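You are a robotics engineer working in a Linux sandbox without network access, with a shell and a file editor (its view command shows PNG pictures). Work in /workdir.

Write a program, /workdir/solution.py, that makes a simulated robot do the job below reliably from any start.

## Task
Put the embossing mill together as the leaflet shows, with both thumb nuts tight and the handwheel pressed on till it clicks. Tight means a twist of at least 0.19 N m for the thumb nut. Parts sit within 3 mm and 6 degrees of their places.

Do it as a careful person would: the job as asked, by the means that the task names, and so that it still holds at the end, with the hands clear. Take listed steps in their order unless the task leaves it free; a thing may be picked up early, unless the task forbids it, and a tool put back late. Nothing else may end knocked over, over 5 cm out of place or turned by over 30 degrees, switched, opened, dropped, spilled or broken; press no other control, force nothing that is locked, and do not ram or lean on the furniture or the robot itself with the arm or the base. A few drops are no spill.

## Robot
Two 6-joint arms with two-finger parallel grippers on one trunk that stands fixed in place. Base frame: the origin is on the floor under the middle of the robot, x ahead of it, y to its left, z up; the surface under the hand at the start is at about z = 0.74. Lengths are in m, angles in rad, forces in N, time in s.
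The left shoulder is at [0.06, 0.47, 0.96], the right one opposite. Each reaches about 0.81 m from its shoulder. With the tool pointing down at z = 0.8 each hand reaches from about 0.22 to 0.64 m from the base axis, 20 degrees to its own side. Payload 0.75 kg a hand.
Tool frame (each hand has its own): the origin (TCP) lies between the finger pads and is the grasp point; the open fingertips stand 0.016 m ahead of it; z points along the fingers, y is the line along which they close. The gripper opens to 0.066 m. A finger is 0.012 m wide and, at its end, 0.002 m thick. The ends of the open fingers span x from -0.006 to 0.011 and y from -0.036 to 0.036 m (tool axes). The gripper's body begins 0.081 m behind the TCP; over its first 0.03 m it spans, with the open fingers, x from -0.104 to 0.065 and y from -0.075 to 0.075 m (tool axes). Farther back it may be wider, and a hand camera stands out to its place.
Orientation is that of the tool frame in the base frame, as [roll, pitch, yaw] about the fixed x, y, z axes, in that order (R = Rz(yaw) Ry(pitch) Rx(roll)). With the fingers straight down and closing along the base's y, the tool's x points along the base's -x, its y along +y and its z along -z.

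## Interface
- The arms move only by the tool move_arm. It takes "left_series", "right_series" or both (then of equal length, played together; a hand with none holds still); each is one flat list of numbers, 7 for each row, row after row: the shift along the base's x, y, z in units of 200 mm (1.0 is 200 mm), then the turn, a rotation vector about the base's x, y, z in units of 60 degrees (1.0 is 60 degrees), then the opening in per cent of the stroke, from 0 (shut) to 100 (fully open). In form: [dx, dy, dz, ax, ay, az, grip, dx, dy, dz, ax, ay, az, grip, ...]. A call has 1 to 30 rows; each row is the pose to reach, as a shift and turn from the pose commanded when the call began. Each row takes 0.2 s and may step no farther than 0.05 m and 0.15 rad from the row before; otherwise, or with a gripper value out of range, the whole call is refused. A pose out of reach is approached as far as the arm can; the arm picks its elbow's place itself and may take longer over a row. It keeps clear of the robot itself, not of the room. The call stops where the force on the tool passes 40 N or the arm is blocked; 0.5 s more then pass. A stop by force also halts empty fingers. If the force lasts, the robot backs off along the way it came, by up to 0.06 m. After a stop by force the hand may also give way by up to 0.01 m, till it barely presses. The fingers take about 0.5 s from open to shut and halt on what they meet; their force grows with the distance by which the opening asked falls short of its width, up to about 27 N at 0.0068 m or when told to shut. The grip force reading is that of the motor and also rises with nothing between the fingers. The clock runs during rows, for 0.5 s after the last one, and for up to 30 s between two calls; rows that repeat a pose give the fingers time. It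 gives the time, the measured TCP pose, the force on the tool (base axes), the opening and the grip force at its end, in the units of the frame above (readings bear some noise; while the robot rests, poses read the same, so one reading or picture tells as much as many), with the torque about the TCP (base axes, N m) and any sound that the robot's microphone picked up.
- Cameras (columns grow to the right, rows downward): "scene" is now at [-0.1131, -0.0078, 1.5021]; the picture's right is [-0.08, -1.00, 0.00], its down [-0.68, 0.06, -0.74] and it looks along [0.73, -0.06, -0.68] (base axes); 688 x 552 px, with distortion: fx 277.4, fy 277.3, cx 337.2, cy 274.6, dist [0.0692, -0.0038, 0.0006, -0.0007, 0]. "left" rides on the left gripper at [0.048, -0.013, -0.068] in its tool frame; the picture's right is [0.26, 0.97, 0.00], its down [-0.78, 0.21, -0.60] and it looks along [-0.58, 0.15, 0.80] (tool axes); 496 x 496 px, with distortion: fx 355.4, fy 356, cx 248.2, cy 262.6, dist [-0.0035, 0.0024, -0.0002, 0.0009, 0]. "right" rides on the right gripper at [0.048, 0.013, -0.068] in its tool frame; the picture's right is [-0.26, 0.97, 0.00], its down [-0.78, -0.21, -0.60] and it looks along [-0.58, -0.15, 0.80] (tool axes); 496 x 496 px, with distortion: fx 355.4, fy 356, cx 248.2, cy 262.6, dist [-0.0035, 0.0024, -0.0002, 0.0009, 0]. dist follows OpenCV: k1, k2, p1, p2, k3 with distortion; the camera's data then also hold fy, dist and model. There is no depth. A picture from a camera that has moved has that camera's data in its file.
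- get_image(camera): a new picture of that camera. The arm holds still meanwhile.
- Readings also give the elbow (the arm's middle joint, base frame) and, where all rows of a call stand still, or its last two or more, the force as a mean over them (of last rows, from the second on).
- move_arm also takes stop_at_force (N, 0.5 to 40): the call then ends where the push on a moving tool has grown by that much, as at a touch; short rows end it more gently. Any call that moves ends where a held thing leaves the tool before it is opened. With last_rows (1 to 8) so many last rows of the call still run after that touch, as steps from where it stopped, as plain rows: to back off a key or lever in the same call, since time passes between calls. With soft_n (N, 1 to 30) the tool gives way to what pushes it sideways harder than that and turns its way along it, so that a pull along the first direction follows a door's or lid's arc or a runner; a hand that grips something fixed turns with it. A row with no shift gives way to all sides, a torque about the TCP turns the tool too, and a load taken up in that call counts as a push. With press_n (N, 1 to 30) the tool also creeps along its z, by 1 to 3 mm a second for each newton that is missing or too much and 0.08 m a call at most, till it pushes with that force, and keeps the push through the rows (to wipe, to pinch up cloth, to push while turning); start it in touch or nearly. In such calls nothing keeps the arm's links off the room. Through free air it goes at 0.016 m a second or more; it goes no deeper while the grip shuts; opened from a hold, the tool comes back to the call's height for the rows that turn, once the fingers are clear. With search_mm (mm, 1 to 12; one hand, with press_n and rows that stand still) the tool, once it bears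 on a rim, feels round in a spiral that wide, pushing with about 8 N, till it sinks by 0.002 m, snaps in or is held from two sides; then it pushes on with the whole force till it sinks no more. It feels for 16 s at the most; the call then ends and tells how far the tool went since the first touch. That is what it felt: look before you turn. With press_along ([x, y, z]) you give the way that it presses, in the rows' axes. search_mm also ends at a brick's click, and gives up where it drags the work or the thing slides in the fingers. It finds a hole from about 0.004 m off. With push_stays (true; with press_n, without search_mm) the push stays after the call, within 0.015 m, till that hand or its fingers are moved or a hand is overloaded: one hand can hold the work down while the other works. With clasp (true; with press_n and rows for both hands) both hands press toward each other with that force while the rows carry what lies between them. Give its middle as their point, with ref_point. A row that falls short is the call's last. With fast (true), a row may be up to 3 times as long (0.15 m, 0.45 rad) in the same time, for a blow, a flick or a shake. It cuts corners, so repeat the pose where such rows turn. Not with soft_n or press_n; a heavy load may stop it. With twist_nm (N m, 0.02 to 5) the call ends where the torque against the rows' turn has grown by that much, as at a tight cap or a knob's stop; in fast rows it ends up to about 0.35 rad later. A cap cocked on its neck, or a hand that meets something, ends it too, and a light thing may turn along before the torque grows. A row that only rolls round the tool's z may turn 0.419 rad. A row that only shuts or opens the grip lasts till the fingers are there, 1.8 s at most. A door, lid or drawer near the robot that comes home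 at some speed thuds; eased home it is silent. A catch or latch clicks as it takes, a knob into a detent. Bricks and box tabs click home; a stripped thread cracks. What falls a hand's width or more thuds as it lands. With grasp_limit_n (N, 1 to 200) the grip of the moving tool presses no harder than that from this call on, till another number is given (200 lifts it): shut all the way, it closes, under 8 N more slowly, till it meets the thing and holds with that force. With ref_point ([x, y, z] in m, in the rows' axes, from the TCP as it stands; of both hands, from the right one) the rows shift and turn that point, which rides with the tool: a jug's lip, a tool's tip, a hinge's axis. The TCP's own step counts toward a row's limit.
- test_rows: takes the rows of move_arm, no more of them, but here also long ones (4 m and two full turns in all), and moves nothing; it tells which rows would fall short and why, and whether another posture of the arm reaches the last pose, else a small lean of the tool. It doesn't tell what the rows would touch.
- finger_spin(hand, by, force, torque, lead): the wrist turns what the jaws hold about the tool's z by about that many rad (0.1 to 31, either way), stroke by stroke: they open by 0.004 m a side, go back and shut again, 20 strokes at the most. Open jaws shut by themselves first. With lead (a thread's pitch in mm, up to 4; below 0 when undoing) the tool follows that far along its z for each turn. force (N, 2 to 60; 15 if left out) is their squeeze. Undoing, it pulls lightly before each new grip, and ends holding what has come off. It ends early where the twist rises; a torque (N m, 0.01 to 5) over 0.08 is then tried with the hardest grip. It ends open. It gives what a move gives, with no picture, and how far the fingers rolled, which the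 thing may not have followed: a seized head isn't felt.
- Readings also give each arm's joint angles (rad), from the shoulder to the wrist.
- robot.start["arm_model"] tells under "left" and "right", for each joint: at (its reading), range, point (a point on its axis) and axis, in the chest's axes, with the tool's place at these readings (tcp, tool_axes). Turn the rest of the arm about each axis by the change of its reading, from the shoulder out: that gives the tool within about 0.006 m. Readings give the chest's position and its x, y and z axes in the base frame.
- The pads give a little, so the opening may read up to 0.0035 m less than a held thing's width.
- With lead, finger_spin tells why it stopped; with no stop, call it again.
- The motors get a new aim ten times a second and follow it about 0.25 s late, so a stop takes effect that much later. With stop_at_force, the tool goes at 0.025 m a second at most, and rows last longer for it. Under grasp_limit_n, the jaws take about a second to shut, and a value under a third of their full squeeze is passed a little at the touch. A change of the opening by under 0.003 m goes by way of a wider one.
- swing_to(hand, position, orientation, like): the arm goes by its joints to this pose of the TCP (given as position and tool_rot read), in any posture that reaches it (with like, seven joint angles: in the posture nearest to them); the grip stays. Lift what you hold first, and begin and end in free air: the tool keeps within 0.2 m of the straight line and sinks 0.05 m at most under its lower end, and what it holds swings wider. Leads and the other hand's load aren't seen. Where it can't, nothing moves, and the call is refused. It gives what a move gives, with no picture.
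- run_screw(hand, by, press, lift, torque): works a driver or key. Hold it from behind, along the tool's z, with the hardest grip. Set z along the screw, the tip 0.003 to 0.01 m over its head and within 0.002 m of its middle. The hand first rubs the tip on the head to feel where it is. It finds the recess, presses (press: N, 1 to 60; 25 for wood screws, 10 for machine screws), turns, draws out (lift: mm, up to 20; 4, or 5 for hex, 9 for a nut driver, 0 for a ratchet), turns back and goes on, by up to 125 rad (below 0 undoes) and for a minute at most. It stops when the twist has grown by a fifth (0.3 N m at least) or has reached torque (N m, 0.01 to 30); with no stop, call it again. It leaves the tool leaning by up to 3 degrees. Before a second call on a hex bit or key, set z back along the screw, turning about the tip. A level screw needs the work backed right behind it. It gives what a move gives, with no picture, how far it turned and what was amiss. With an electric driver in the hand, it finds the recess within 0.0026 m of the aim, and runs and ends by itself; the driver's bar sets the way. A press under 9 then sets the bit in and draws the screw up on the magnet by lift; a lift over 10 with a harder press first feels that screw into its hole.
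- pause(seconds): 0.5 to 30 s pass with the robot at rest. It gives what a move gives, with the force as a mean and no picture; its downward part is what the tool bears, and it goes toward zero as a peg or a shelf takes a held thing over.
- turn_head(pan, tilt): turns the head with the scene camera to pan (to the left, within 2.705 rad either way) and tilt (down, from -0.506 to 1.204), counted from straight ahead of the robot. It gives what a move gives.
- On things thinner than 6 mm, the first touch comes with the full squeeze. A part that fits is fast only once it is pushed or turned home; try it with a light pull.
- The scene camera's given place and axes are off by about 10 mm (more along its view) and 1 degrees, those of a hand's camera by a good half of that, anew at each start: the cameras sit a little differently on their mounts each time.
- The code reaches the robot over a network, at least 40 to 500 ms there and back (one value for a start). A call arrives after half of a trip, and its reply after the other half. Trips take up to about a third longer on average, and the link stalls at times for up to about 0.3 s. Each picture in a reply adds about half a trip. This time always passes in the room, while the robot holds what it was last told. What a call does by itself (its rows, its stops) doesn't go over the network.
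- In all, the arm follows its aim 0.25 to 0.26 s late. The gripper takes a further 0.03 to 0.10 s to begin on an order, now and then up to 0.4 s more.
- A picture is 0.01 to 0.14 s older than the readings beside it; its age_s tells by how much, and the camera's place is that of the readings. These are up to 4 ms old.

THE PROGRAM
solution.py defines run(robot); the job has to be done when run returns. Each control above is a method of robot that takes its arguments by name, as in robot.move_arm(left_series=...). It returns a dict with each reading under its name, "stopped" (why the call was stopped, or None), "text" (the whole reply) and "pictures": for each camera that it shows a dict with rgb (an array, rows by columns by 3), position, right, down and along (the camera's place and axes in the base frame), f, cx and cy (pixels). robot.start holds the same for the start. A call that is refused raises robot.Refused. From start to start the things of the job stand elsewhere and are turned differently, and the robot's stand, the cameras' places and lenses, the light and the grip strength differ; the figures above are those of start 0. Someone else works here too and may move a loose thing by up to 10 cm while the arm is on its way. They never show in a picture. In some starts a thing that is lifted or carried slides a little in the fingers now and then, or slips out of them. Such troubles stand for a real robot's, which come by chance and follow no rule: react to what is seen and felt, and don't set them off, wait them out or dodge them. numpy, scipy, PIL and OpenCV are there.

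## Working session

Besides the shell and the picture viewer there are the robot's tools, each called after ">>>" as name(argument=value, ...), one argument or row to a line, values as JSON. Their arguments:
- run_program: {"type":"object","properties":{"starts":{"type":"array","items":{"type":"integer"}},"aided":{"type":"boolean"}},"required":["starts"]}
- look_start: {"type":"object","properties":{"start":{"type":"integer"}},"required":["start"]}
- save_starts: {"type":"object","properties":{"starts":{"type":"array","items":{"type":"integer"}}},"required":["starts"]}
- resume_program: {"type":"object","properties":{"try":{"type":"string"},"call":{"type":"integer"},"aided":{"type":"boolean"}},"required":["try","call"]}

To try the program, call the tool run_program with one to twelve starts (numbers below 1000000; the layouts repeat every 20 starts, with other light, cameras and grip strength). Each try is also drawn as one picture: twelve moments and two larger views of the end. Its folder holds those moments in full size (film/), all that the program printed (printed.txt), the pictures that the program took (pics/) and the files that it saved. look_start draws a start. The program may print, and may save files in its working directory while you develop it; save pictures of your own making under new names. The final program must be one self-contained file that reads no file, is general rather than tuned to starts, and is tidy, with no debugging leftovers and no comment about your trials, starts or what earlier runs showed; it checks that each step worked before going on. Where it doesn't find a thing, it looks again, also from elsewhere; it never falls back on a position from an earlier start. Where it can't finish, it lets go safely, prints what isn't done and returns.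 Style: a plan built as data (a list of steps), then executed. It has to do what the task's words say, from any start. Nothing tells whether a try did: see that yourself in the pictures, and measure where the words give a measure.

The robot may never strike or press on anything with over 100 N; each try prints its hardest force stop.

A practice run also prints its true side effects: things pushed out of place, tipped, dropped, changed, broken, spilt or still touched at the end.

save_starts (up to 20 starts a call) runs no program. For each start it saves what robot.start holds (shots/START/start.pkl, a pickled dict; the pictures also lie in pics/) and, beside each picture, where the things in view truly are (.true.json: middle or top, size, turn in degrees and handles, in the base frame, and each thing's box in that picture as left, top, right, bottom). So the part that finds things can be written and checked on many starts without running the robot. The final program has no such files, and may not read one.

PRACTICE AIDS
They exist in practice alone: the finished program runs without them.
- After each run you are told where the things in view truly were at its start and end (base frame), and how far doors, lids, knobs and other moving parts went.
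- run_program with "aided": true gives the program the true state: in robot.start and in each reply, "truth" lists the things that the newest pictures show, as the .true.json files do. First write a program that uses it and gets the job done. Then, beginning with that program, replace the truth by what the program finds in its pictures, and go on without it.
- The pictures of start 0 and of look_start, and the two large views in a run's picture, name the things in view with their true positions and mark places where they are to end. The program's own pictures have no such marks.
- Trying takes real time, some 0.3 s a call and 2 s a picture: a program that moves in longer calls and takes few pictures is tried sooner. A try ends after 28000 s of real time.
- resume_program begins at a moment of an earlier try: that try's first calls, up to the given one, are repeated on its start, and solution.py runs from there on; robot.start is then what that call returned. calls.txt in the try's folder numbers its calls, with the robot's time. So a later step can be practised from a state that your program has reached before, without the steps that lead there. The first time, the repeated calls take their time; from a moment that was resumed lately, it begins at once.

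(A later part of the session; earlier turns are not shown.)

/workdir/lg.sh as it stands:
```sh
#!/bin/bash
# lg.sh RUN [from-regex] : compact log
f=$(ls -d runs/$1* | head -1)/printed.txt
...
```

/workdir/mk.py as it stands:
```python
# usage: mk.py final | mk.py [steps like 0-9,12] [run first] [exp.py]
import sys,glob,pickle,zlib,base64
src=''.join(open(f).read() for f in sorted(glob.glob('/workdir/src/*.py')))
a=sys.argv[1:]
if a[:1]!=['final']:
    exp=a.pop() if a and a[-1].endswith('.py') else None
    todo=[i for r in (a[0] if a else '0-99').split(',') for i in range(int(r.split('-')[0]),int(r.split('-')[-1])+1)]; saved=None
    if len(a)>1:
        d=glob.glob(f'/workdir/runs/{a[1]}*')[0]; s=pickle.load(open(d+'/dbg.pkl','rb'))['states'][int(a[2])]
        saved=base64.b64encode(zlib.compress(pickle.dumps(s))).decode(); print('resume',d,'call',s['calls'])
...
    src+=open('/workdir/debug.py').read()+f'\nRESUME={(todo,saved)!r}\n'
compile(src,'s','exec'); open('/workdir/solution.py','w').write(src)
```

```bash
cd /workdir; grep -vE '^    fit|offsets' runs/028_start0/printed.txt | cut -c1-150 | sed -n '/step 10/,/step 14/p' | grep -E "inspect|roll|shut|reply|=>|nut" | tail -48; python3 mk.py
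```

```text
      roll c477 q6 -2.749 twist -0.05 F [-0.5, 0.4, -0.6] w 41.7 t 828.4
   inspect 3.2 (3.3) score 0.65 frame [333.91 -27.16] -57.9
   shut 22.9 10.8
      roll c485 q6 2.740 twist 0.03 F [-2.6, -3.1, 1.5] w 22.9 t 841.2
      roll c488 q6 -2.751 twist 0.02 F [-2.1, -5.1, -1.4] w 41.6 t 847.0
   inspect 2.1 (2.2) score 0.64 frame [333.82 -27.41] -57.9
   shut 22.9 9.2
      roll c493 q6 -2.260 twist 0.02 F [2.2, 5.8, -0.5] w 22.9 t 853.9
      roll c494 q6 -1.759 twist 0.03 F [1.4, 2.4, -0.6] w 22.9 t 855.2
      roll c495 q6 -1.262 twist 0.06 F [2.6, 4.1, -0.4] w 22.9 t 856.6
      roll c496 q6 -0.759 twist 0.06 F [4.0, 5.7, -0.2] w 22.9 t 857.9
      roll c497 q6 -0.257 twist 0.04 F [-0.7, 0.7, -0.2] w 22.9 t 859.2
      roll c498 q6 0.246 twist 0.03 F [0.8, 2.1, 0.3] w 22.9 t 860.5
      roll c499 q6 0.740 twist 0.05 F [2.5, 3.1, -0.1] w 22.9 t 861.9
      roll c500 q6 1.244 twist 0.04 F [0.4, 0.6, -2.2] w 22.9 t 863.2
      roll c501 q6 1.738 twist 0.02 F [-2.2, -2.8, -4.1] w 22.9 t 864.5
      roll c502 q6 2.238 twist -0.00 F [-2.6, -3.6, -3.9] w 22.9 t 865.9
      roll c503 q6 2.744 twist 0.01 F [-2.7, -4.4, -4.9] w 22.9 t 867.2
      roll c506 q6 -2.744 twist 0.00 F [2.6, 5.9, 0.3] w 41.9 t 873.0
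   inspect 1.3 (1.4) score 0.66 frame [333.24 -27.14] -57.4
   shut 22.599999999999998 9.5
      roll c514 q6 -2.264 twist 0.09 F [3.9, 8.8, 0.6] w 22.6 t 883.7
      roll c515 q6 -1.759 twist 0.03 F [-0.3, -0.4, 0.6] w 22.6 t 885.0
      roll c516 q6 -1.255 twist 0.07 F [0.0, -1.1, 0.7] w 22.6 t 886.3
      roll c517 q6 -0.757 twist 0.00 F [-1.8, -3.8, 0.1] w 22.6 t 887.7
      roll c518 q6 -0.262 twist 0.06 F [0.3, 1.0, -0.3] w 22.6 t 889.0
      roll c519 q6 0.241 twist 0.06 F [-0.8, 1.0, -0.3] w 22.6 t 890.3
      roll c520 q6 0.742 twist 0.03 F [-2.4, -2.3, -1.0] w 22.6 t 891.6
      roll c521 q6 1.243 twist -0.01 F [-6.4, -8.4, -4.8] w 22.6 t 892.9
      roll c522 q6 1.744 twist 0.05 F [-0.5, 0.2, -1.3] w 22.6 t 894.3
      roll c523 q6 2.243 twist 0.03 F [-1.8, -1.4, -2.5] w 22.6 t 895.6
      roll c524 q6 2.740 twist 0.01 F [-2.9, -2.6, -3.0] w 22.6 t 897.0
      roll c527 q6 -2.747 twist -0.04 F [2.2, 3.8, -0.9] w 41.8 t 902.7
   inspect 0.6 (0.7) score 0.66 frame [333.24 -27.25] -57.3
   shut 23.0 9.7
      roll c533 q6 -2.262 twist 0.08 F [-2.8, -7.5, 0.3] w 23.0 t 910.9
      roll c534 q6 -1.759 twist 0.01 F [0.8, 2.0, 5.9] w 23.0 t 912.2
      roll c535 q6 -1.257 twist 0.04 F [2.3, 1.9, 3.7] w 23.0 t 913.5
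      roll c536 q6 -0.759 twist 0.03 F [-2.9, -5.1, 1.8] w 23.0 t 914.8
      roll c537 q6 -0.260 twist 0.10 F [2.9, 2.3, 5.6] w 23.0 t 916.2
      roll c538 q6 0.222 twist 0.18 F [-3.2, -7.6, 0.2] w 23.7 t 917.5
      roll c541 q6 0.005 twist 0.03 F [2.0, 3.4, -0.2] w 42.0 t 920.7
   inspect 0.1 (0.2) score 0.68 frame [331.51 -28.08] -57.4
   shut 22.0 26.9
      roll c546 q6 0.094 twist 0.27 F [0.6, 0.8, -5.5] w 22.5 t 926.6
      roll c547 q6 0.122 twist 0.27 F [2.2, 3.3, -4.1] w 22.6 t 927.7
      roll c548 q6 0.150 twist 0.35 F [1.7, 2.5, -1.2] w 22.6 t 928.8
   inspect 0.0 (0.1) score 0.76 frame [331.33 -27.57] -57.4
```

>>> run_program(
  starts=[1,2,4,5],
)

```text
start 1: the program ran to its end; ended at 1571 s after 895 calls; force stops 3, the hardest at 48 N; side effects: none; picture: runs/029_start1/film.png
truly, at the start (base frame, m): mill frame middle [0.552, -0.041, 0.797], turned -93.0 degrees; rubber roller middle [0.672, 0.2, 0.764], turned 180.0 degrees; brass roller middle [0.602, 0.19, 0.764], turned 180.0 degrees; bronze bearing middle [0.495, -0.225, 0.762], turned -90.0 degrees; pressure block middle [0.495, -0.34, 0.76], turned -90.0 degrees; clamp bar middle [0.58, -0.23, 0.758], turned -90.0 degrees; feed table middle [0.505, 0.255, 0.758], turned -90.0 degrees; bronze bearing middle [0.495, -0.282, 0.762], turned -90.0 degrees; pressure block middle [0.495, -0.397, 0.76], turned -90.0 degrees; clamp bar middle [0.58, -0.285, 0.758], turned -90.0 degrees; feed table middle [0.505, 0.145, 0.758], turned -90.0 degrees; thumb nut middle [0.665, -0.232, 0.755], turned 90.0 degrees; thumb nut middle [0.665, -0.294, 0.755], turned 90.0 degrees; handwheel middle [0.619, -0.381, 0.774], turned 0.0 degrees; bearing board middle [0.58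, -0.31, 0.749], turned -90.0 degrees; roller board middle [0.58, 0.2, 0.747], turned -90.0 degrees
truly, at the end (base frame, m): mill frame middle [0.31, 0.024, 0.797], turned -65.0 degrees; rubber roller middle [0.311, 0.024, 0.78], turned 25.0 degrees; brass roller middle [0.314, 0.014, 0.812], turned -155.0 degrees; pressure block middle [0.287, 0.073, 0.824], turned 115.0 degrees; clamp bar middle [0.333, -0.026, 0.84], turned -65.0 degrees; feed table middle [0.5, 0.257, 0.758], turned -90.0 degrees; pressure block middle [0.334, -0.026, 0.824], turned 115.0 degrees; clamp bar middle [0.287, 0.074, 0.84], turned 115.0 degrees; feed table middle [0.34, 0.183, 0.744], turned 89.0 degrees; thumb nut middle [0.353, -0.017, 0.852], turned -18.0 degrees; thumb nut middle [0.307, 0.083, 0.852], turned -46.0 degrees; handwheel middle [0.618, -0.382, 0.774], turned 0.0 degrees; bearing board middle [0.579, -0.31, 0.749], turned -90.0 degrees; roller board middle [0.575, 0.202, 0.747], turned -90.0 degrees
e stop); the commanded pose is now the measured one
      mv contact l c872 err [-0.19  0.23 -7.77  0.79  0.52  0.14] F [0.8, -0.6, -3.4] w 56.9
      mv l c874 err [-1.6  -3.57 -6.17 -0.2   0.2   1.62] F [2.8, -2.5, 0.0] w 56.9
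      mv r c875 err [ 2.33  2.19 -7.71 -1.33  0.26  0.18] F [-1.0, -4.3, -2.0] w 65.7
  P149 right call 876 tool [ 259.7   -96.38 1019.36] w 65.7
    fit mill frame 0.63 e179 d[ 0.43  0.61  0.53 -0.17 -0.16  0.52] sd[0.22 0.22 0.58 0.28 0.27 0.14]
   offsets [ -7.04  -3.63   5.11  47.12 -51.28 -11.85] [-6.76 -2.01 11.11 54.75 -4.26 10.88] [310.38 -17.48 -68.61]
      mv r c877 err [ 0.48  1.76 -2.64  0.3   0.27  0.07] F [2.9, 3.2, 1.0] w 65.7
      mv l c878 err [ 4.66  4.28  6.09  0.95  0.15 -1.24] F [-1.6, 3.9, 21.8] w 56.8
  P150 left call 879 tool [371.79   9.26 835.07] w 56.8
    fit mill frame 0.50 e15 d[ 0.61 -2.39 -0.98 -0.03 -0.01 -0.28] sd[0.36 0.62 0.69 0.29 0.4  0.39]
    fit feed table 0.73 e76 d[ 0.46  0.15 -1.42  0.49 -3.67 -0.15] sd[0.1  0.08 0.13 0.41 0.26 0.31]
    fit feed table 0.77 e83 d[ 0.6   0.19 -1.45  0.74 -3.98 -0.05] sd[0.1  0.07 0.11 0.4  0.22 0.3 ]
   => along 29.61 (31.2) aside 8.79 off [-5.45  6.71 29.62  3.81  0.15 -1.08]
      mv l c880 err [ 8.6   2.03 16.64 -0.04 -0.71 -0.55] F [-9.2, 23.2, 29.7] w 56.8
   reply move_arm [] stopped in row 3 (left hand): the force on the tool passed its limit at 48 N (the readings are from after the stop); the commanded pose is now the measured one
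feed table by the studs: the left arm was stopped: stopped in row 3 (left hand): the force on the tool passed its limit at 48 N (the readings are from after the stop); the commanded pose is now the measured one
      mv contact l c882 err [ 1.31 -2.62 -7.16  0.75  0.45  0.01] F [-1.1, 0.2, -3.0] w 57.0
      mv l c886 err [-12.8   -2.16 -20.59   2.4    1.51   3.19] F [1.8, -1.2, 0.4] w 57.0
      mv l c887 err [-2.06  1.5  -1.15  0.32  0.32 -0.03] F [0.8, -0.8, -3.3] w 57.0
      mv l c888 err [ 1.25 -1.06  0.77 -0.07 -0.17 -0.02] F [0.8, -1.3, -2.7] w 57.0
      mv l c889 err [ 1.03 -1.01  0.6  -0.29 -0.14 -0.14] F [4.8, -3.1, -3.0] w 57.0
      mv contact l c890 err [ 0.58 -0.03  3.78 -0.25  0.12 -0.34] F [0.6, -0.1, 13.4] w 57.0
      mv l c893 err [-2.07  1.32 -1.8   0.49  0.26  0.35] F [-0.6, -0.5, -3.3] w 66.0
      mv l c895 err [ 0.52  0.43  4.61 -0.5  -0.52 -0.27] F [3.7, -2.8, 1.7] w 66.0
Not done: feed table by the studs; feed table by the dowels; handwheel
END 895 calls, 151 pictures, 1210 s real, 122 s cpu

start 2: the program ran to its end; ended at 1456 s after 962 calls; force stops 2, the hardest at 42 N; side effects: none; picture: runs/029_start2/film.png
truly, at the start (base frame, m): mill frame middle [0.521, -0.054, 0.797], turned -86.0 degrees; rubber roller middle [0.672, 0.2, 0.764], turned 180.0 degrees; brass roller middle [0.602, 0.19, 0.764], turned 180.0 degrees; bronze bearing middle [0.495, -0.225, 0.762], turned -90.0 degrees; pressure block middle [0.495, -0.34, 0.76], turned -90.0 degrees; clamp bar middle [0.58, -0.23, 0.758], turned -90.0 degrees; feed table middle [0.505, 0.255, 0.758], turned -90.0 degrees; bronze bearing middle [0.495, -0.282, 0.762], turned -90.0 degrees; pressure block middle [0.495, -0.397, 0.76], turned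 -90.0 degrees; clamp bar middle [0.58, -0.285, 0.758], turned -90.0 degrees; feed table middle [0.505, 0.145, 0.758], turned -90.0 degrees; thumb nut middle [0.665, -0.232, 0.755], turned 90.0 degrees; thumb nut middle [0.665, -0.294, 0.755], turned 90.0 degrees; handwheel middle [0.619, -0.381, 0.774], turned 0.0 degrees; bearing board middle [0.58, -0.31, 0.749], turned -90.0 degrees
truly, at the end (base frame, m): mill frame middle [0.328, -0.03, 0.797], turned -72.0 degrees; rubber roller middle [0.329, -0.03, 0.78], turned 18.0 degrees; brass roller middle [0.331, -0.039, 0.812], turned -162.0 degrees; pressure block middle [0.345, -0.082, 0.824], turned 108.0 degrees; clamp bar middle [0.346, -0.083, 0.84], turned -72.0 degrees; feed table middle [0.34, 0.191, 0.744], turned 89.0 degrees; pressure block middle [0.311, 0.022, 0.824], turned 108.0 degrees; clamp bar middle [0.312, 0.022, 0.84], turned 108.0 degrees; feed table middle [0.502, 0.146, 0.758], turned -90.0 degrees; thumb nut middle [0.367, -0.076, 0.852], turned -65.0 degrees; thumb nut middle [0.332, 0.029, 0.852], turned -70.0 degrees; handwheel middle [0.617, -0.383, 0.774], turned 0.0 degrees; bearing board middle [0.577, -0.311, 0.749], turned -90.0 degrees; roller board middle [0.577, 0.201, 0.747], turned -90.0 degrees
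.17 0.02 0.17 0.05] sd[0.11 0.08 0.14 0.42 0.21 0.32]
    fit feed table 0.71 e51 d[ 0.01  0.04  0.18 -0.    0.16  0.03] sd[0.12 0.08 0.14 0.43 0.21 0.32]
   => along 30.67 (31.1) aside 5.81 off [-2.38  4.68 30.67  0.34  1.03 -1.61]
      mv l c941 err [ 6.7   0.79 20.49  0.65 -0.93 -2.27] F [-7.6, 15.1, 33.4] w 56.8
   reply move_arm [] stopped in row 3 (left hand): the force on the tool passed its limit at 41 N (the readings are from after the stop); the commanded pose is now the measured one
feed table by the studs: the left arm was stopped: stopped in row 3 (left hand): the force on the tool passed its limit at 41 N (the readings are from after the stop); the commanded pose is now the measured one
      mv contact l c943 err [ 0.54 -3.77 -9.42  0.9   0.38 -0.24] F [-0.9, 0.4, -3.4] w 56.8
      mv l c945 err [ -0.84  -5.85 -15.39  -0.06   2.03   5.9 ] F [3.9, -2.6, 1.2] w 56.8
      mv r c946 err [ 3.02  0.1  -5.49 -1.12  0.81 -0.21] F [-0.6, -2.8, -0.4] w 65.9
  P159 right call 947 tool [ 253.11  -95.22 1009.49] w 65.9
    fit mill frame 0.62 e147 d[ 1.23  1.25 -0.23 -0.21  0.23  0.64] sd[0.27 0.25 0.63 0.29 0.26 0.17]
   offsets [  5.07  -5.25  17.06 -38.27 -18.34  -4.32] [ 12.65  -6.16  16.84 -45.51 -27.56 -33.42] [330.2  -30.43 -71.76]
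      mv r c948 err [-1.9   2.32 -3.92 -0.16  0.06  0.32] F [3.2, 2.9, 0.1] w 65.9
      mv l c949 err [ 1.49  2.06  6.45  0.83 -0.15 -1.56] F [0.0, -2.0, 19.2] w 56.8
  P160 left call 950 tool [391.01  -8.54 834.09] w 56.8
    fit mill frame 0.08 e-2 d[-0.19 -0.05  0.01 -0.    0.01 -0.02] sd[1.02 2.14 1.86 0.49 0.48 0.95]
    fit mill frame 0.09 e-2 d[-0.36 -0.38  0.16 -0.01 -0.    0.02] sd[0.97 3.91 1.68 0.49 0.49 2.06]
    fit mill frame 0.09 e-2 d[-0.46 -0.9   0.1  -0.01 -0.    0.28] sd[1.05 6.52 1.85 0.49 0.5  3.57]
feed table by the studs: the mill frame is not where it was
      mv contact l c951 err [ -4.48   0.77 -23.6    0.76   1.4    1.18] F [0.4, 0.0, -3.1] w 56.8
      mv l c955 err [-3.66 -0.29 -9.47  1.33  0.65  2.16] F [1.3, 0.1, 1.5] w 56.8
      mv l c956 err [-0.83  0.43  0.87  0.02  0.05 -0.22] F [-1.2, 1.7, 1.7] w 56.8
      mv contact l c957 err [ 0.85  0.36  5.1  -0.83  0.15 -0.66] F [-6.9, 6.9, 11.8] w 56.7
      mv l c960 err [-1.52  1.4  -1.37 -0.16  0.35 -0.04] F [0.5, 0.1, -3.4] w 65.9
      mv l c962 err [ 2.09 -0.3   5.25 -0.38 -0.76 -0.12] F [4.6, -2.8, 1.0] w 65.9
Not done: feed table by the studs; feed table by the dowels; handwheel
END 962 calls, 161 pictures, 1105 s real, 131 s cpu

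start 4: the program ran to its end; ended at 666 s after 365 calls; force stops 0; side effects: none; picture: runs/029_start4/film.png
truly, at the start (base frame, m): mill frame middle [0.527, -0.056, 0.797], turned -117.0 degrees; rubber roller middle [0.675, 0.235, 0.764], turned 178.0 degrees; brass roller middle [0.605, 0.227, 0.764], turned 178.0 degrees; bronze bearing middle [0.495, -0.225, 0.762], turned -90.0 degrees; pressure block middle [0.495, -0.34, 0.76], turned -90.0 degrees; clamp bar middle [0.58, -0.23, 0.758], turned -90.0 degrees; feed table middle [0.51, 0.295, 0.758], turned -92.0 degrees; bronze bearing middle [0.495, -0.282, 0.762], turned -90.0 degrees; pressure block middle [0.495, -0.397, 0.76], turned -90.0 degrees; clamp bar middle [0.58, -0.285, 0.758], turned -90.0 degrees; feed table middle [0.506, 0.186, 0.758], turned -92.0 degrees; thumb nut middle [0.665, -0.232, 0.755], turned 90.0 degrees; thumb nut middle [0.665, -0.294, 0.755], turned 90.0 degrees; handwheel middle [0.619, -0.381, 0.774], turned 0.0 degrees; bearing board middle [0.58, -0.31, 0.749], turned -90.0 degrees; roller board middle [0.583, 0.238, 0.747], turned -92.0 degrees
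truly, at the end (base frame, m): mill frame middle [0.326, -0.021, 0.797], turned -72.0 degrees; rubber roller middle [0.327, -0.021, 0.78], turned 18.0 degrees; brass roller middle [0.33, -0.03, 0.812], turned -162.0 degrees; bronze bearing middle [0.343, -0.074, 0.799], turned 108.0 degrees; pressure block middle [0.495, -0.34, 0.76], turned -90.0 degrees; clamp bar middle [0.58, -0.23, 0.758], turned -90.0 degrees; feed table middle [0.508, 0.296, 0.758], turned -92.0 degrees; bronze bearing middle [0.309, 0.031, 0.799], turned 108.0 degrees; pressure block middle [0.495, -0.397, 0.76], turned -90.0 degrees; clamp bar middle [0.58, -0.285, 0.758], turned -90.0 degrees; feed table middle [0.504, 0.186, 0.758], turned -92.0 degrees; thumb nut middle [0.665, -0.232, 0.755], turned 90.0 degrees; thumb nut middle [0.665, -0.294, 0.755], turned 90.0 degrees; handwheel middle [0.619, -0.381, 0.774], turned 0.0 degrees; bearing board middle [0.58, -0.31, 0.749], turned -90.0 degrees; roller board middle [0.581, 0.239, 0.747], turned -92.0 degrees
ill frame 0.65 e235 d[ 1.8   0.59  1.14  0.27 -0.16 -0.01] sd[0.16 0.18 0.46 0.17 0.15 0.12]
   offsets [ -6.32  -6.54  23.1   -2.02 -29.67  11.34] [-22.13   6.69 -10.18  40.74 -47.02  43.16] [331.52 -26.2  -72.35]
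pressure block far from the handwheel: no grip gets the pressure block from where it lies to its place
      mv contact r c347 err [ 0.12  0.26  0.46  0.18 -0.05 -0.  ] F [-3.3, -6.3, -3.6] w 65.8
      mv r c350 err [-0.18 -0.37  2.18  0.04 -0.17  0.22] F [3.3, 7.7, 2.8] w 65.8
  P76 right call 351 tool [ 274.87  -62.9  1057.64] w 65.8
    fit mill frame 0.64 e230 d[ 0.35  0.77  0.93  0.13 -0.05 -0.05] sd[0.16 0.18 0.47 0.17 0.15 0.12]
   offsets [ -6.36  -6.71  23.62  -2.05 -29.81  11.43] [-22.23   6.87 -10.48  40.73 -46.9   43.19] [331.57 -26.21 -72.41]
pressure block far from the handwheel: no grip gets the pressure block from where it lies to its place
      mv contact r c352 err [ 1.06 -0.66 -0.27  0.11 -0.07 -0.04] F [-3.0, -6.7, -3.7] w 65.8
      mv r c355 err [ 0.22 -0.82  1.39  0.36 -0.21  0.11] F [3.9, 6.7, 2.1] w 65.8
  P77 right call 356 tool [ 275.31  -63.34 1056.84] w 65.8
    fit mill frame 0.64 e229 d[ 0.58  0.91  0.96  0.15 -0.07 -0.01] sd[0.16 0.18 0.47 0.17 0.15 0.12]
   offsets [ -6.39  -6.89  24.13  -2.07 -29.92  11.52] [-22.33   7.05 -10.8   40.72 -46.78  43.21] [331.77 -26.2  -72.43]
pressure block far from the handwheel: no grip gets the pressure block from where it lies to its place
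      mv contact r c357 err [-1.04 -0.69 -1.57  0.14  0.01  0.05] F [-2.3, -6.2, -3.8] w 65.8
      mv r c360 err [-0.37 -0.42  0.65  0.37 -0.14  0.17] F [0.3, 0.1, 1.6] w 65.8
  P78 right call 361 tool [ 274.91  -62.92 1056.1 ] w 65.8
    fit mill frame 0.64 e230 d[ 0.64  0.83  1.03  0.17 -0.17  0.02] sd[0.16 0.18 0.46 0.18 0.16 0.12]
   offsets [ -6.5   -7.03  24.54  -1.97 -29.89  11.45] [-22.46   7.28 -11.19  40.75 -46.63  43.12] [331.47 -26.41 -72.41]
pressure block far from the handwheel: no grip gets the pressure block from where it lies to its place
      mv contact r c362 err [-0.03 -0.45 -3.67 -0.33  0.16 -0.02] F [-4.4, -5.9, -3.8] w 65.8
      mv r c365 err [ 1.24 -1.55  3.48 -0.04 -0.18 -0.13] F [4.1, 2.5, 1.6] w 65.8
Not done: pressure block far from the handwheel; pressure block by the handwheel; clamp bar far from the handwheel; clamp bar by the handwheel; thumb nut far from the handwheel; thumb nut by the handwheel; feed table by the studs; feed table by the dowels; handwheel
END 365 calls, 79 pictures, 414 s real, 69 s cpu

start 5: the program ran to its end; ended at 1785 s after 1065 calls; force stops 0; side effects: none; picture: runs/029_start5/film.png
truly, at the start (base frame, m): mill frame middle [0.544, -0.046, 0.797], turned -72.0 degrees; rubber roller middle [0.672, 0.2, 0.764], turned 180.0 degrees; brass roller middle [0.602, 0.19, 0.764], turned 180.0 degrees; bronze bearing middle [0.497, -0.225, 0.762], turned -89.0 degrees; pressure block middle [0.498, -0.34, 0.76], turned -89.0 degrees; clamp bar middle [0.582, -0.229, 0.758], turned -89.0 degrees; feed table middle [0.505, 0.255, 0.758], turned -90.0 degrees; bronze bearing middle [0.498, -0.282, 0.762], turned -89.0 degrees; pressure block middle [0.499, -0.397, 0.76], turned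 -89.0 degrees; clamp bar middle [0.583, -0.284, 0.758], turned -89.0 degrees; feed table middle [0.505, 0.145, 0.758], turned -90.0 degrees; thumb nut middle [0.667, -0.229, 0.755], turned 91.0 degrees; thumb nut middle [0.668, -0.291, 0.755], turned 91.0 degrees; handwheel middle [0.623, -0.38, 0.774], turned 1.0 degrees; bearing board middle [0.583, -0.309, 0.749], turned -89.0 degrees; roller board middle [0.58, 0.2, 0.747], turned -90.0 degrees
truly, at the end (base frame, m): mill frame middle [0.325, -0.044, 0.797], turned -72.0 degrees; rubber roller middle [0.325, -0.044, 0.78], turned 18.0 degrees; brass roller middle [0.328, -0.053, 0.812], turned -162.0 degrees; pressure block middle [0.308, 0.009, 0.824], turned 108.0 degrees; clamp bar middle [0.342, -0.096, 0.84], turned -72.0 degrees; feed table middle [0.372, -0.029, 0.791], turned -73.0 degrees; pressure block middle [0.341, -0.096, 0.824], turned 107.0 degrees; clamp bar middle [0.308, 0.009, 0.84], turned 108.0 degrees; feed table middle [0.277, -0.059, 0.791], turned -72.0 degrees; thumb nut middle [0.329, 0.015, 0.852], turned -122.0 degrees; thumb nut middle [0.362, -0.09, 0.852], turned -32.0 degrees; handwheel middle [0.35, -0.119, 0.812], turned -162.0 degrees; bearing board middle [0.581, -0.309, 0.749], turned -89.0 degrees; roller board middle [0.577, 0.201, 0.747], turned -90.0 degrees
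.   -0.03  0.09] F [-1.8, -1.7, 0.3] w 50.7
      mv r c1041 err [-1.09  1.01  0.44  0.03  0.09  0.06] F [-2.8, -3.9, 0.1] w 50.7
      mv r c1042 err [ 0.71 -0.6   0.56 -0.06 -0.08 -0.14] F [-1.9, -2.5, -0.1] w 50.7
      mv r c1043 err [ 0.2   0.48  0.    0.13  0.14 -0.28] F [-3.8, -4.3, 0.0] w 50.7
  P170 right call 1044 tool [ 350.46 -141.09  818.6 ] w 50.7
    fit mill frame 0.65 e43 d[ 0.08  0.26 -0.43  0.18  0.04  0.04] sd[0.28 0.24 0.27 0.21 0.23 0.19]
    fit handwheel 0.70 e42 d[ 0.02 -0.04  0.04  0.04  0.   -0.04] sd[0.14 0.19 0.26 0.45 1.12 0.44]
    fit handwheel 0.71 e42 d[ 0.02 -0.06  0.06  0.06  0.01 -0.04] sd[0.15 0.21 0.3  0.47 1.12 0.44]
   => along 19.77 (19.9) aside 0.30 off [19.77  0.16 -0.18  0.22  0.15 -0.42]
      mv r c1045 err [ 1.15 -0.2  -0.7  -0.16 -0.11  0.16] F [-3.7, -4.3, 0.0] w 50.7
      mv r c1046 err [-0.54  0.59 -0.09  0.21  0.19 -0.2 ] F [-1.7, -1.9, 1.2] w 50.7
      push [-0.4   1.97  0.07] c1047 tool [ 348.16 -137.21  818.66] F [-1.1, -1.9, 0.2]
      push [-0.05  2.08  0.07] c1048 tool [ 348.62 -135.56  819.34] F [-2.8, -3.9, -0.3]
      push [-0.59  1.91 -0.33] c1049 tool [ 348.66 -135.24  819.21] F [-3.1, -4.3, 1.0]
      push [-0.68  1.89 -0.25] c1050 tool [ 348.6  -132.69  819.23] F [-3.0, -3.8, 0.8]
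      push [-1.08  1.76 -0.26] c1051 tool [ 348.36 -131.49  819.22] F [-2.8, -4.4, 1.9]
      push [-1.16  1.74 -0.24] c1052 tool [ 347.89 -129.52  819.3 ] F [-3.0, -3.5, 1.6]
      push [-1.37  3.24 -0.14] c1053 tool [ 346.2  -126.57  819.41] F [-2.7, -3.5, 2.1]
      push [-1.15  3.31 -0.16] c1054 tool [ 345.24 -122.7   819.28] F [-2.8, -5.2, 2.4]
      push [-1.21  3.29 -0.12] c1055 tool [ 345.35 -122.4   819.31] F [-4.4, -6.8, 2.0]
   reply move_arm ['heard: snap'] None
      push [-1.27  3.27 -0.12] c1056 tool [ 345.79 -121.04  819.51] F [-6.2, -10.1, 6.2]
      mv r c1059 err [-1.63  0.79 -1.   -0.35 -0.13  0.16] F [4.8, 5.0, -2.0] w 66.1
  P171 right call 1061 tool [ 352.88 -150.49  817.94] w 66.1
    fit mill frame 0.55 e48 d[-0.49 -0.09 -0.42  0.15  0.13  0.12] sd[0.25 0.29 0.23 0.22 0.16 0.18]
    fit handwheel 0.68 e58 d[ 0.91  0.27  0.9  -0.48 -0.15  0.12] sd[0.16 0.25 0.26 0.71 1.44 0.58]
   inspect 0.0 (0.2) score 0.68 frame [319.11 -46.06] -72.7
      mv contact r c1062 err [-1.45 -3.13 -1.75  0.15  0.16  0.17] F [0.7, 0.3, -3.1] w 66.1
      mv r c1065 err [ 1.85 -0.43  5.31  0.5  -0.43  0.01] F [4.2, 2.6, -0.1] w 66.1
The mill is put together.
END 1065 calls, 172 pictures, 1315 s real, 132 s cpu
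```

```bash
cd /workdir; for s in 1 2 4 5; do echo "#### $s"; ./lg.sh 029_start$s 130 | grep -vE "=>|inspect|shut|loose|mount" ; done | cut -c1-150
```

```text
#### 1
=== step 0 find the frame and the parts: call 0, t 0.0, 0 s real, 1 s cpu
=== step 1 slide the frame within reach of both hands: call 39, t 92.2, 83 s real, 19 s cpu
=== step 2 rubber roller: call 77, t 181.3, 134 s real, 26 s cpu
 pick rubber roller at [674.48 208.18 763.95] by left cost 2.9 grip [-3.4  0.  12. ] leans [30, 10]
=== step 3 bearing far from the handwheel: call 126, t 181.3, 187 s real, 33 s cpu
 pick bronze bearing at [ 503.29 -219.22  759.65] by right cost 0.5 grip [  0.  -14.7  34. ] leans [0, 0]
=== step 4 bearing by the handwheel: call 161, t 332.8, 228 s real, 39 s cpu
 pick bronze bearing at [ 503.63 -276.53  759.11] by right cost 0.5 grip [  0.  -14.7  34. ] leans [0, 0]
=== step 5 brass roller: call 196, t 399.5, 269 s real, 44 s cpu
 pick brass roller at [605.84 207.61 762.12] by left cost 0.4 grip [ 3.4  0.  12. ] leans [20, 0]
=== step 6 pressure block far from the handwheel: call 264, t 410.1, 345 s real, 57 s cpu
 pick pressure block at [ 503.36 -334.8   760.23] by right cost 4.2 grip [  0.  -14.7  32. ] leans [0, 0]
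=== step 7 pressure block by the handwheel: call 301, t 567.6, 386 s real, 63 s cpu
 pick pressure block at [ 504.04 -392.2   758.33] by right cost 4.5 grip [  0.  -14.7  32. ] leans [0, 0]
=== step 8 clamp bar far from the handwheel: call 332, t 626.3, 418 s real, 67 s cpu
 pick clamp bar at [ 595.25 -278.04  746.91] by right cost 3.4 grip [ 0.  -3.4 18.5] leans [0, 0]
 pick clamp bar at [ 588.25 -278.88  757.52] by right cost 2.8 grip [ 0.  -3.4 18.5] leans [1, 0]
=== step 9 clamp bar by the handwheel: call 398, t 730.1, 496 s real, 76 s cpu
 pick clamp bar at [ 588.63 -224.14  756.62] by right cost 5.0 grip [ 0.  -3.4 18.5] leans [0, 0]
=== step 10 thumb nut far from the handwheel: call 442, t 794.3, 556 s real, 82 s cpu
 pick thumb nut at [ 675.97 -288.17  752.97] by right cost 3.7 grip [ 0.    5.68 21.2 ] leans [20, 20]
 pick thumb nut at [ 330.16 -230.78  747.52] by right cost 2.7 grip [ 0.  0. 21.] leans [0, 0]
=== step 11 thumb nut by the handwheel: call 608, t 1069.7, 784 s real, 94 s cpu
 pick thumb nut at [ 675.55 -225.63  753.23] by right cost 6.3 grip [ 0.    8.46 20.56] leans [30, 30]
 pick thumb nut at [ 329.64 -230.2   747.52] by right cost 1.1 grip [ 0.  0. 21.] leans [0, 0]
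=== step 12 feed table by the studs: call 767, t 1329.9, 980 s real, 106 s cpu
 pick feed table at [508.63 151.78 756.82] by left cost 2.6 grip [  0.  -17.4  18.5] leans [0, 0]
   reply move_arm [] stopped in row 3 (left hand): the arm was blocked (hand on something outside); the commanded pose is now the 
feed table by the studs: the left arm was stopped: stopped in row 3 (left hand): the arm was blocked (hand on something outside); 
   reply move_arm [] stopped in row 4 (left hand): the arm was blocked (hand on something outside); the commanded pose is now the 
feed table by the studs: the left arm was stopped: stopped in row 4 (left hand): the arm was blocked (hand on something outside); 
   reply move_arm [] stopped in row 4 (left hand): the force on the tool passed its limit at 40 N (the readings are from after the
feed table by the studs: the left arm was stopped: stopped in row 4 (left hand): the force on the tool passed its limit at 40 N (t
   reply move_arm [] stopped in row 5 (left hand): the force on the tool passed its limit at 47 N (the readings are from after the
feed table by the studs: the left arm was stopped: stopped in row 5 (left hand): the force on the tool passed its limit at 47 N (t
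   reply move_arm [] stopped in row 3 (left hand): the force on the tool passed its limit at 48 N (the readings are from after the
feed table by the studs: the left arm was stopped: stopped in row 3 (left hand): the force on the tool passed its limit at 48 N (t
Not done: feed table by the studs; feed table by the dowels; handwheel
END 895 calls, 151 pictures, 1210 s real, 122 s cpu
#### 2
=== step 0 find the frame and the parts: call 0, t 0.0, 0 s real, 1 s cpu
=== step 1 slide the frame within reach of both hands: call 62, t 140.9, 111 s real, 25 s cpu
=== step 2 rubber roller: call 119, t 243.8, 173 s real, 36 s cpu
 pick rubber roller at [676.49 195.76 764.61] by left cost 4.3 grip [-3.4  0.  12. ] leans [30, 10]
=== step 3 bearing far from the handwheel: call 173, t 243.8, 222 s real, 43 s cpu
 pick bronze bearing at [ 497.76 -286.91  759.03] by right cost 0.5 grip [  0.  -14.7  34. ] leans [0, 0]
=== step 4 bearing by the handwheel: call 220, t 387.3, 267 s real, 50 s cpu
 pick bronze bearing at [ 497.95 -229.92  759.69] by right cost 0.5 grip [  0.  -14.7  34. ] leans [0, 0]
=== step 5 brass roller: call 256, t 445.3, 308 s real, 55 s cpu
 pick brass roller at [608.1  195.73 761.81] by left cost 0.9 grip [ 3.4  0.  12. ] leans [20, 10]
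brass roller: the left arm cannot reach that far
 pick brass roller at [339.94 190.84 755.91] by left cost 0.4 grip [ 3.4  0.  12. ] leans [0, 10]
 pick brass roller at [355.   190.32 754.95] by left cost 0.4 grip [ 3.4  0.  12. ] leans [0, 10]
=== step 6 pressure block far from the handwheel: call 362, t 534.8, 399 s real, 70 s cpu
 pick pressure block at [ 497.51 -402.2   756.95] by right cost 4.2 grip [  0.  -14.7  32. ] leans [0, 0]
=== step 7 pressure block by the handwheel: call 399, t 645.4, 437 s real, 76 s cpu
 pick pressure block at [ 497.41 -344.93  758.53] by right cost 4.5 grip [  0.  -14.7  32. ] leans [0, 0]
=== step 8 clamp bar far from the handwheel: call 435, t 701.2, 476 s real, 81 s cpu
 pick clamp bar at [ 584.39 -289.95  752.73] by right cost 2.8 grip [ 0.  -3.4 18.5] leans [0, 0]
=== step 9 clamp bar by the handwheel: call 473, t 757.0, 521 s real, 86 s cpu
 pick clamp bar at [ 583.66 -234.93  754.68] by right cost 3.9 grip [ 0.  -3.4 18.5] leans [0, 0]
=== step 10 thumb nut far from the handwheel: call 532, t 824.7, 597 s real, 94 s cpu
 pick thumb nut at [ 669.03 -299.7   752.63] by right cost 3.3 grip [ 0.    5.68 21.2 ] leans [20, 20]
 pick thumb nut at [ 329.47 -231.06  747.51] by right cost 2.3 grip [ 0.  0. 21.] leans [0, 0]
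=== step 11 thumb nut by the handwheel: call 693, t 1051.6, 785 s real, 105 s cpu
 pick thumb nut at [ 669.39 -237.35  752.73] by right cost 5.1 grip [ 0.    5.68 21.2 ] leans [20, 20]
 pick thumb nut at [ 330.34 -230.56  747.52] by right cost 1.2 grip [ 0.  0. 21.] leans [0, 0]
=== step 12 feed table by the studs: call 862, t 1277.9, 974 s real, 117 s cpu
 pick feed table at [511.1  251.27 755.53] by left cost 6.0 grip [  0.  -17.4  18.5] leans [0, 0]
feed table by the studs: the mill frame is not where it was
   reply move_arm [] stopped in row 5 (left hand): the force on the tool passed its limit at 42 N (the readings are from after the
feed table by the studs: the left arm was stopped: stopped in row 5 (left hand): the force on the tool passed its limit at 42 N (t
feed table by the studs: the mill frame is not where it was
   reply move_arm [] stopped in row 3 (left hand): the force on the tool passed its limit at 41 N (the readings are from after the
feed table by the studs: the left arm was stopped: stopped in row 3 (left hand): the force on the tool passed its limit at 41 N (t
feed table by the studs: the mill frame is not where it was
Not done: feed table by the studs; feed table by the dowels; handwheel
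END 962 calls, 161 pictures, 1105 s real, 131 s cpu
#### 4
=== step 0 find the frame and the parts: call 0, t 0.0, 0 s real, 1 s cpu
=== step 1 slide the frame within reach of both hands: call 70, t 166.8, 116 s real, 20 s cpu
=== step 2 rubber roller: call 127, t 282.6, 182 s real, 32 s cpu
 pick rubber roller at [682.56 230.53 765.37] by left cost 2.4 grip [-3.4  0.  12. ] leans [30, 10]
=== step 3 bearing far from the handwheel: call 175, t 282.6, 230 s real, 39 s cpu
 pick bronze bearing at [ 501.18 -285.    754.67] by right cost 0.5 grip [  0.  -14.7  34. ] leans [0, 0]
=== step 4 bearing by the handwheel: call 219, t 431.8, 273 s real, 43 s cpu
 pick bronze bearing at [ 501.39 -228.35  758.6 ] by right cost 0.5 grip [  0.  -14.7  34. ] leans [0, 0]
=== step 5 brass roller: call 253, t 493.3, 311 s real, 48 s cpu
 pick brass roller at [614.25 233.18 763.39] by left cost 0.3 grip [ 3.4  0.  12. ] leans [10, 10]
brass roller: the brass roller stands 3.1 mm off its seat
 pick brass roller at [330.51 -23.93 813.4 ] by right cost 0.0 grip [-3.4  0.  12. ] leans [0, 0]
=== step 6 pressure block far from the handwheel: call 337, t 620.5, 390 s real, 62 s cpu
 pick pressure block at [ 500.26 -400.1   758.98] by right cost 4.2 grip [  0.  -14.7  32. ] leans [0, 0]
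pressure block far from the handwheel: no grip gets the pressure block from where it lies to its place
pressure block far from the handwheel: no grip gets the pressure block from where it lies to its place
pressure block far from the handwheel: no grip gets the pressure block from where it lies to its place
pressure block far from the handwheel: no grip gets the pressure block from where it lies to its place
pressure block far from the handwheel: no grip gets the pressure block from where it lies to its place
Not done: pressure block far from the handwheel; pressure block by the handwheel; clamp bar far from the handwheel; clamp bar by t
END 365 calls, 79 pictures, 414 s real, 69 s cpu
#### 5
=== step 0 find the frame and the parts: call 0, t 0.0, 0 s real, 1 s cpu
=== step 1 slide the frame within reach of both hands: call 62, t 159.2, 119 s real, 27 s cpu
=== step 2 rubber roller: call 97, t 231.7, 161 s real, 35 s cpu
 pick rubber roller at [670.38 192.93 763.6 ] by left cost 4.0 grip [-3.4  0.  12. ] leans [30, 10]
=== step 3 bearing far from the handwheel: call 190, t 231.7, 258 s real, 49 s cpu
 pick bronze bearing at [ 491.78 -229.08  758.17] by right cost 0.5 grip [  0.  -14.7  34. ] leans [0, 0]
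=== step 4 bearing by the handwheel: call 229, t 446.7, 302 s real, 55 s cpu
 pick bronze bearing at [ 491.12 -286.2   757.22] by right cost 0.5 grip [  0.  -14.7  34. ] leans [0, 0]
=== step 5 brass roller: call 273, t 527.4, 347 s real, 62 s cpu
 pick brass roller at [601.6  194.11 762.46] by left cost 0.9 grip [ 1.26  0.   12.41] leans [14, 10]
=== step 6 pressure block far from the handwheel: call 318, t 538.7, 394 s real, 70 s cpu
 pick pressure block at [ 491.4  -344.53  757.27] by right cost 4.2 grip [  0.  -14.7  32. ] leans [0, 0]
=== step 7 pressure block by the handwheel: call 352, t 666.6, 428 s real, 75 s cpu
 pick pressure block at [ 491.47 -402.2   756.2 ] by right cost 4.5 grip [  0.  -14.7  32. ] leans [0, 0]
=== step 8 clamp bar far from the handwheel: call 386, t 731.0, 469 s real, 80 s cpu
 pick clamp bar at [ 577.8  -289.42  753.41] by right cost 2.8 grip [ 0.  -3.4 18.5] leans [0, 0]
=== step 9 clamp bar by the handwheel: call 431, t 807.7, 521 s real, 86 s cpu
 pick clamp bar at [ 576.91 -234.55  755.58] by right cost 3.3 grip [ 0.  -3.4 18.5] leans [0, 0]
=== step 10 thumb nut far from the handwheel: call 480, t 880.9, 588 s real, 93 s cpu
 pick thumb nut at [ 663.94 -236.65  752.01] by right cost 4.5 grip [ 0.    5.68 21.2 ] leans [20, 20]
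 pick thumb nut at [ 330.26 -229.89  747.52] by right cost 1.7 grip [ 0.  0. 21.] leans [0, 0]
=== step 11 thumb nut by the handwheel: call 654, t 1168.8, 807 s real, 104 s cpu
 pick thumb nut at [ 663.19 -299.4   752.74] by right cost 3.3 grip [ 0.    5.68 21.2 ] leans [20, 20]
 pick thumb nut at [ 329.26 -230.32  747.53] by right cost 1.5 grip [ 0.  0. 21.] leans [0, 0]
=== step 12 feed table by the studs: call 830, t 1455.8, 1034 s real, 115 s cpu
 pick feed table at [505.34 250.52 756.39] by left cost 9.1 grip [  0.  -17.4  18.5] leans [0, 0]
=== step 13 feed table by the dowels: call 871, t 1461.5, 1075 s real, 120 s cpu
 pick feed table at [503.22 140.59 757.38] by left cost 2.5 grip [  0.  -17.4  18.5] leans [0, 0]
=== step 14 handwheel: call 933, t 1461.5, 1175 s real, 126 s cpu
 pick handwheel at [ 616.76 -386.28  771.21] by right cost 1.4 grip [11.51  0.    9.45] leans [10, 14]
   reply move_arm ['heard: snap'] None
The mill is put together.
END 1065 calls, 172 pictures, 1315 s real, 132 s cpu
```

```bash
cd /workdir; wc -l src/*.py; ls; cat lg.sh; cat mk.py; cat v.py; cat ed.py
```

```text
   92 src/a_geometry.py
  134 src/b_solids.py
  204 src/c_models.py
  217 src/d_fitting.py
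  118 src/e_finding.py
  247 src/f_arm.py
  110 src/g_planning.py
  231 src/h_job.py
  473 src/i_skills.py
   88 src/j_plan.py
 1914 total
base.py
bb.pkl
col.pkl
debug.py
dev.py
e1.py
ed.py
ex1.py
fr.pkl
kin0.py
lg.sh
mk.py
mont.py
mount.pkl
pics
pm.py
runs
shots
solution.py
src
start0
t.py
t2.py
t3.py
t4.py
t5.py
tab.py
v.py
#!/bin/bash
# lg.sh RUN [from-regex] : compact log
f=$(ls -d runs/$1* | head -1)/printed.txt
grep -vE '^      mv|^    fit|^  P[0-9]|offsets|^      push|^      roll' $f | cut -c1-${2:-170}
# usage: mk.py final | mk.py [steps like 0-9,12] [run first] [exp.py]
import sys,glob,pickle,zlib,base64
src=''.join(open(f).read() for f in sorted(glob.glob('/workdir/src/*.py')))
a=sys.argv[1:]
if a[:1]!=['final']:
    exp=a.pop() if a and a[-1].endswith('.py') else None
    todo=[i for r in (a[0] if a else '0-99').split(',') for i in range(int(r.split('-')[0]),int(r.split('-')[-1])+1)]; saved=None
    if len(a)>1:
        d=glob.glob(f'/workdir/runs/{a[1]}*')[0]; s=pickle.load(open(d+'/dbg.pkl','rb'))['states'][int(a[2])]
        saved=base64.b64encode(zlib.compress(pickle.dumps(s))).decode(); print('resume',d,'call',s['calls'])
    if exp: src+=open('/workdir/'+exp).read()+f'\nPLAN[{todo[-1]}].actions=(experiment,)\n'
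    src+=open('/workdir/debug.py').read()+f'\nRESUME={(todo,saved)!r}\n'
compile(src,'s','exec'); open('/workdir/solution.py','w').write(src)
# viewer: python3 v.py RUN pic[:half] ...   (draws last fits of each kind)
from dev import *
KINDS=[FRAME, RUBBER_ROLLER, BRASS_ROLLER, BEARING, BLOCK, BAR, NUT, FEED_TABLE, WHEEL]
BY={k.name:k for k in KINDS}
def dbg(run): return pickle.load(open(sorted(glob.glob(f'/workdir/runs/{run}*'))[0]+'/dbg.pkl','rb'))
def pic(D,n):
    p=D['pics'][n]; data=dict(p['data'],rgb=cv2.imdecode(p['png'],1))
    P=Picture(data,p['camera'],[(finger_shape(round(p['width'],1),0.8),p['tool'])],p['white']); P.number=n
    return P
def draw(D,n,half=248,size=496,c=None,dots=True):
    P=pic(D,n); pts=[]; txt=f'P{n}'
    best={}
    for f in D['fits']:
        if f['pic']==n and f['name'] in BY and f['score']>best.get(f['name'],dict(score=-1))['score']: best[f['name']]=f
    for name,f in best.items():
        e=Edges(P,BY[name].shape,f['pose'],[(BY[k].shape,T) for k,T in f['others'] if k in BY])
        if len(e.points) and dots: pts.append((P.project(apply(f['pose'],e.points)),(0,255,255) if name==FRAME.name else (255,0,255)))
        txt+=f' {name.split()[-1]} {f["score"]:.2f}'
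    if c is None and half<248: c=P.project(apply(D['pics'][n]['tool'],(3,0,20)))
    return zoom(P.rgb,c,half,size,0.7,pts,txt)
if __name__=='__main__':
    D=dbg(sys.argv[1]); ims=[]
    for a in sys.argv[2:]:
        dots=not a.endswith('n'); a=a.rstrip('n').split(':')
        ims.append(draw(D,int(a[0]),int(a[1]) if len(a)>1 else 248,496 if len(sys.argv)>4 else 700,dots=dots))
    mont(ims,min(3,len(ims)) if len(ims)!=4 else 2)
def restore(s):
    class R: start=pickle.load(open('/workdir/shots/0/start.pkl','rb'))
    b=Bench(R)
    for a, d in zip(b.arms, s['arms']): a.__dict__.update(d)
    b.busy = [b.arms[i] for i in s['busy']]; b.frame = Thing(FRAME, s['frame']); b.loose = [Thing(KINDS[k], T) for k, T in s['loose']]
    [b.add(KINDS[k], T) for k, T in s['seats']]; b.sightings = [(b.arms[x[0]],) + x[1:] for x in s['sightings']]; b.__dict__.update(s['rest'])
    return b
def sub(f,a,b,n=1):
    f=path(f); s=open(f).read(); assert s.count(a)>=1,(f,a); open(f,'w').write(s.replace(a,b) if n==0 else s.replace(a,b,n))
def between(f,a,b,new):
    f=path(f); s=open(f).read(); i=s.index(a); j=s.index(b,i) if b else len(s); open(f,'w').write(s[:i]+new+s[j:])
def path(f):
    import glob
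    return glob.glob(f'/workdir/src/{f}_*.py')[0] if len(f)==1 else '/workdir/'+f
```

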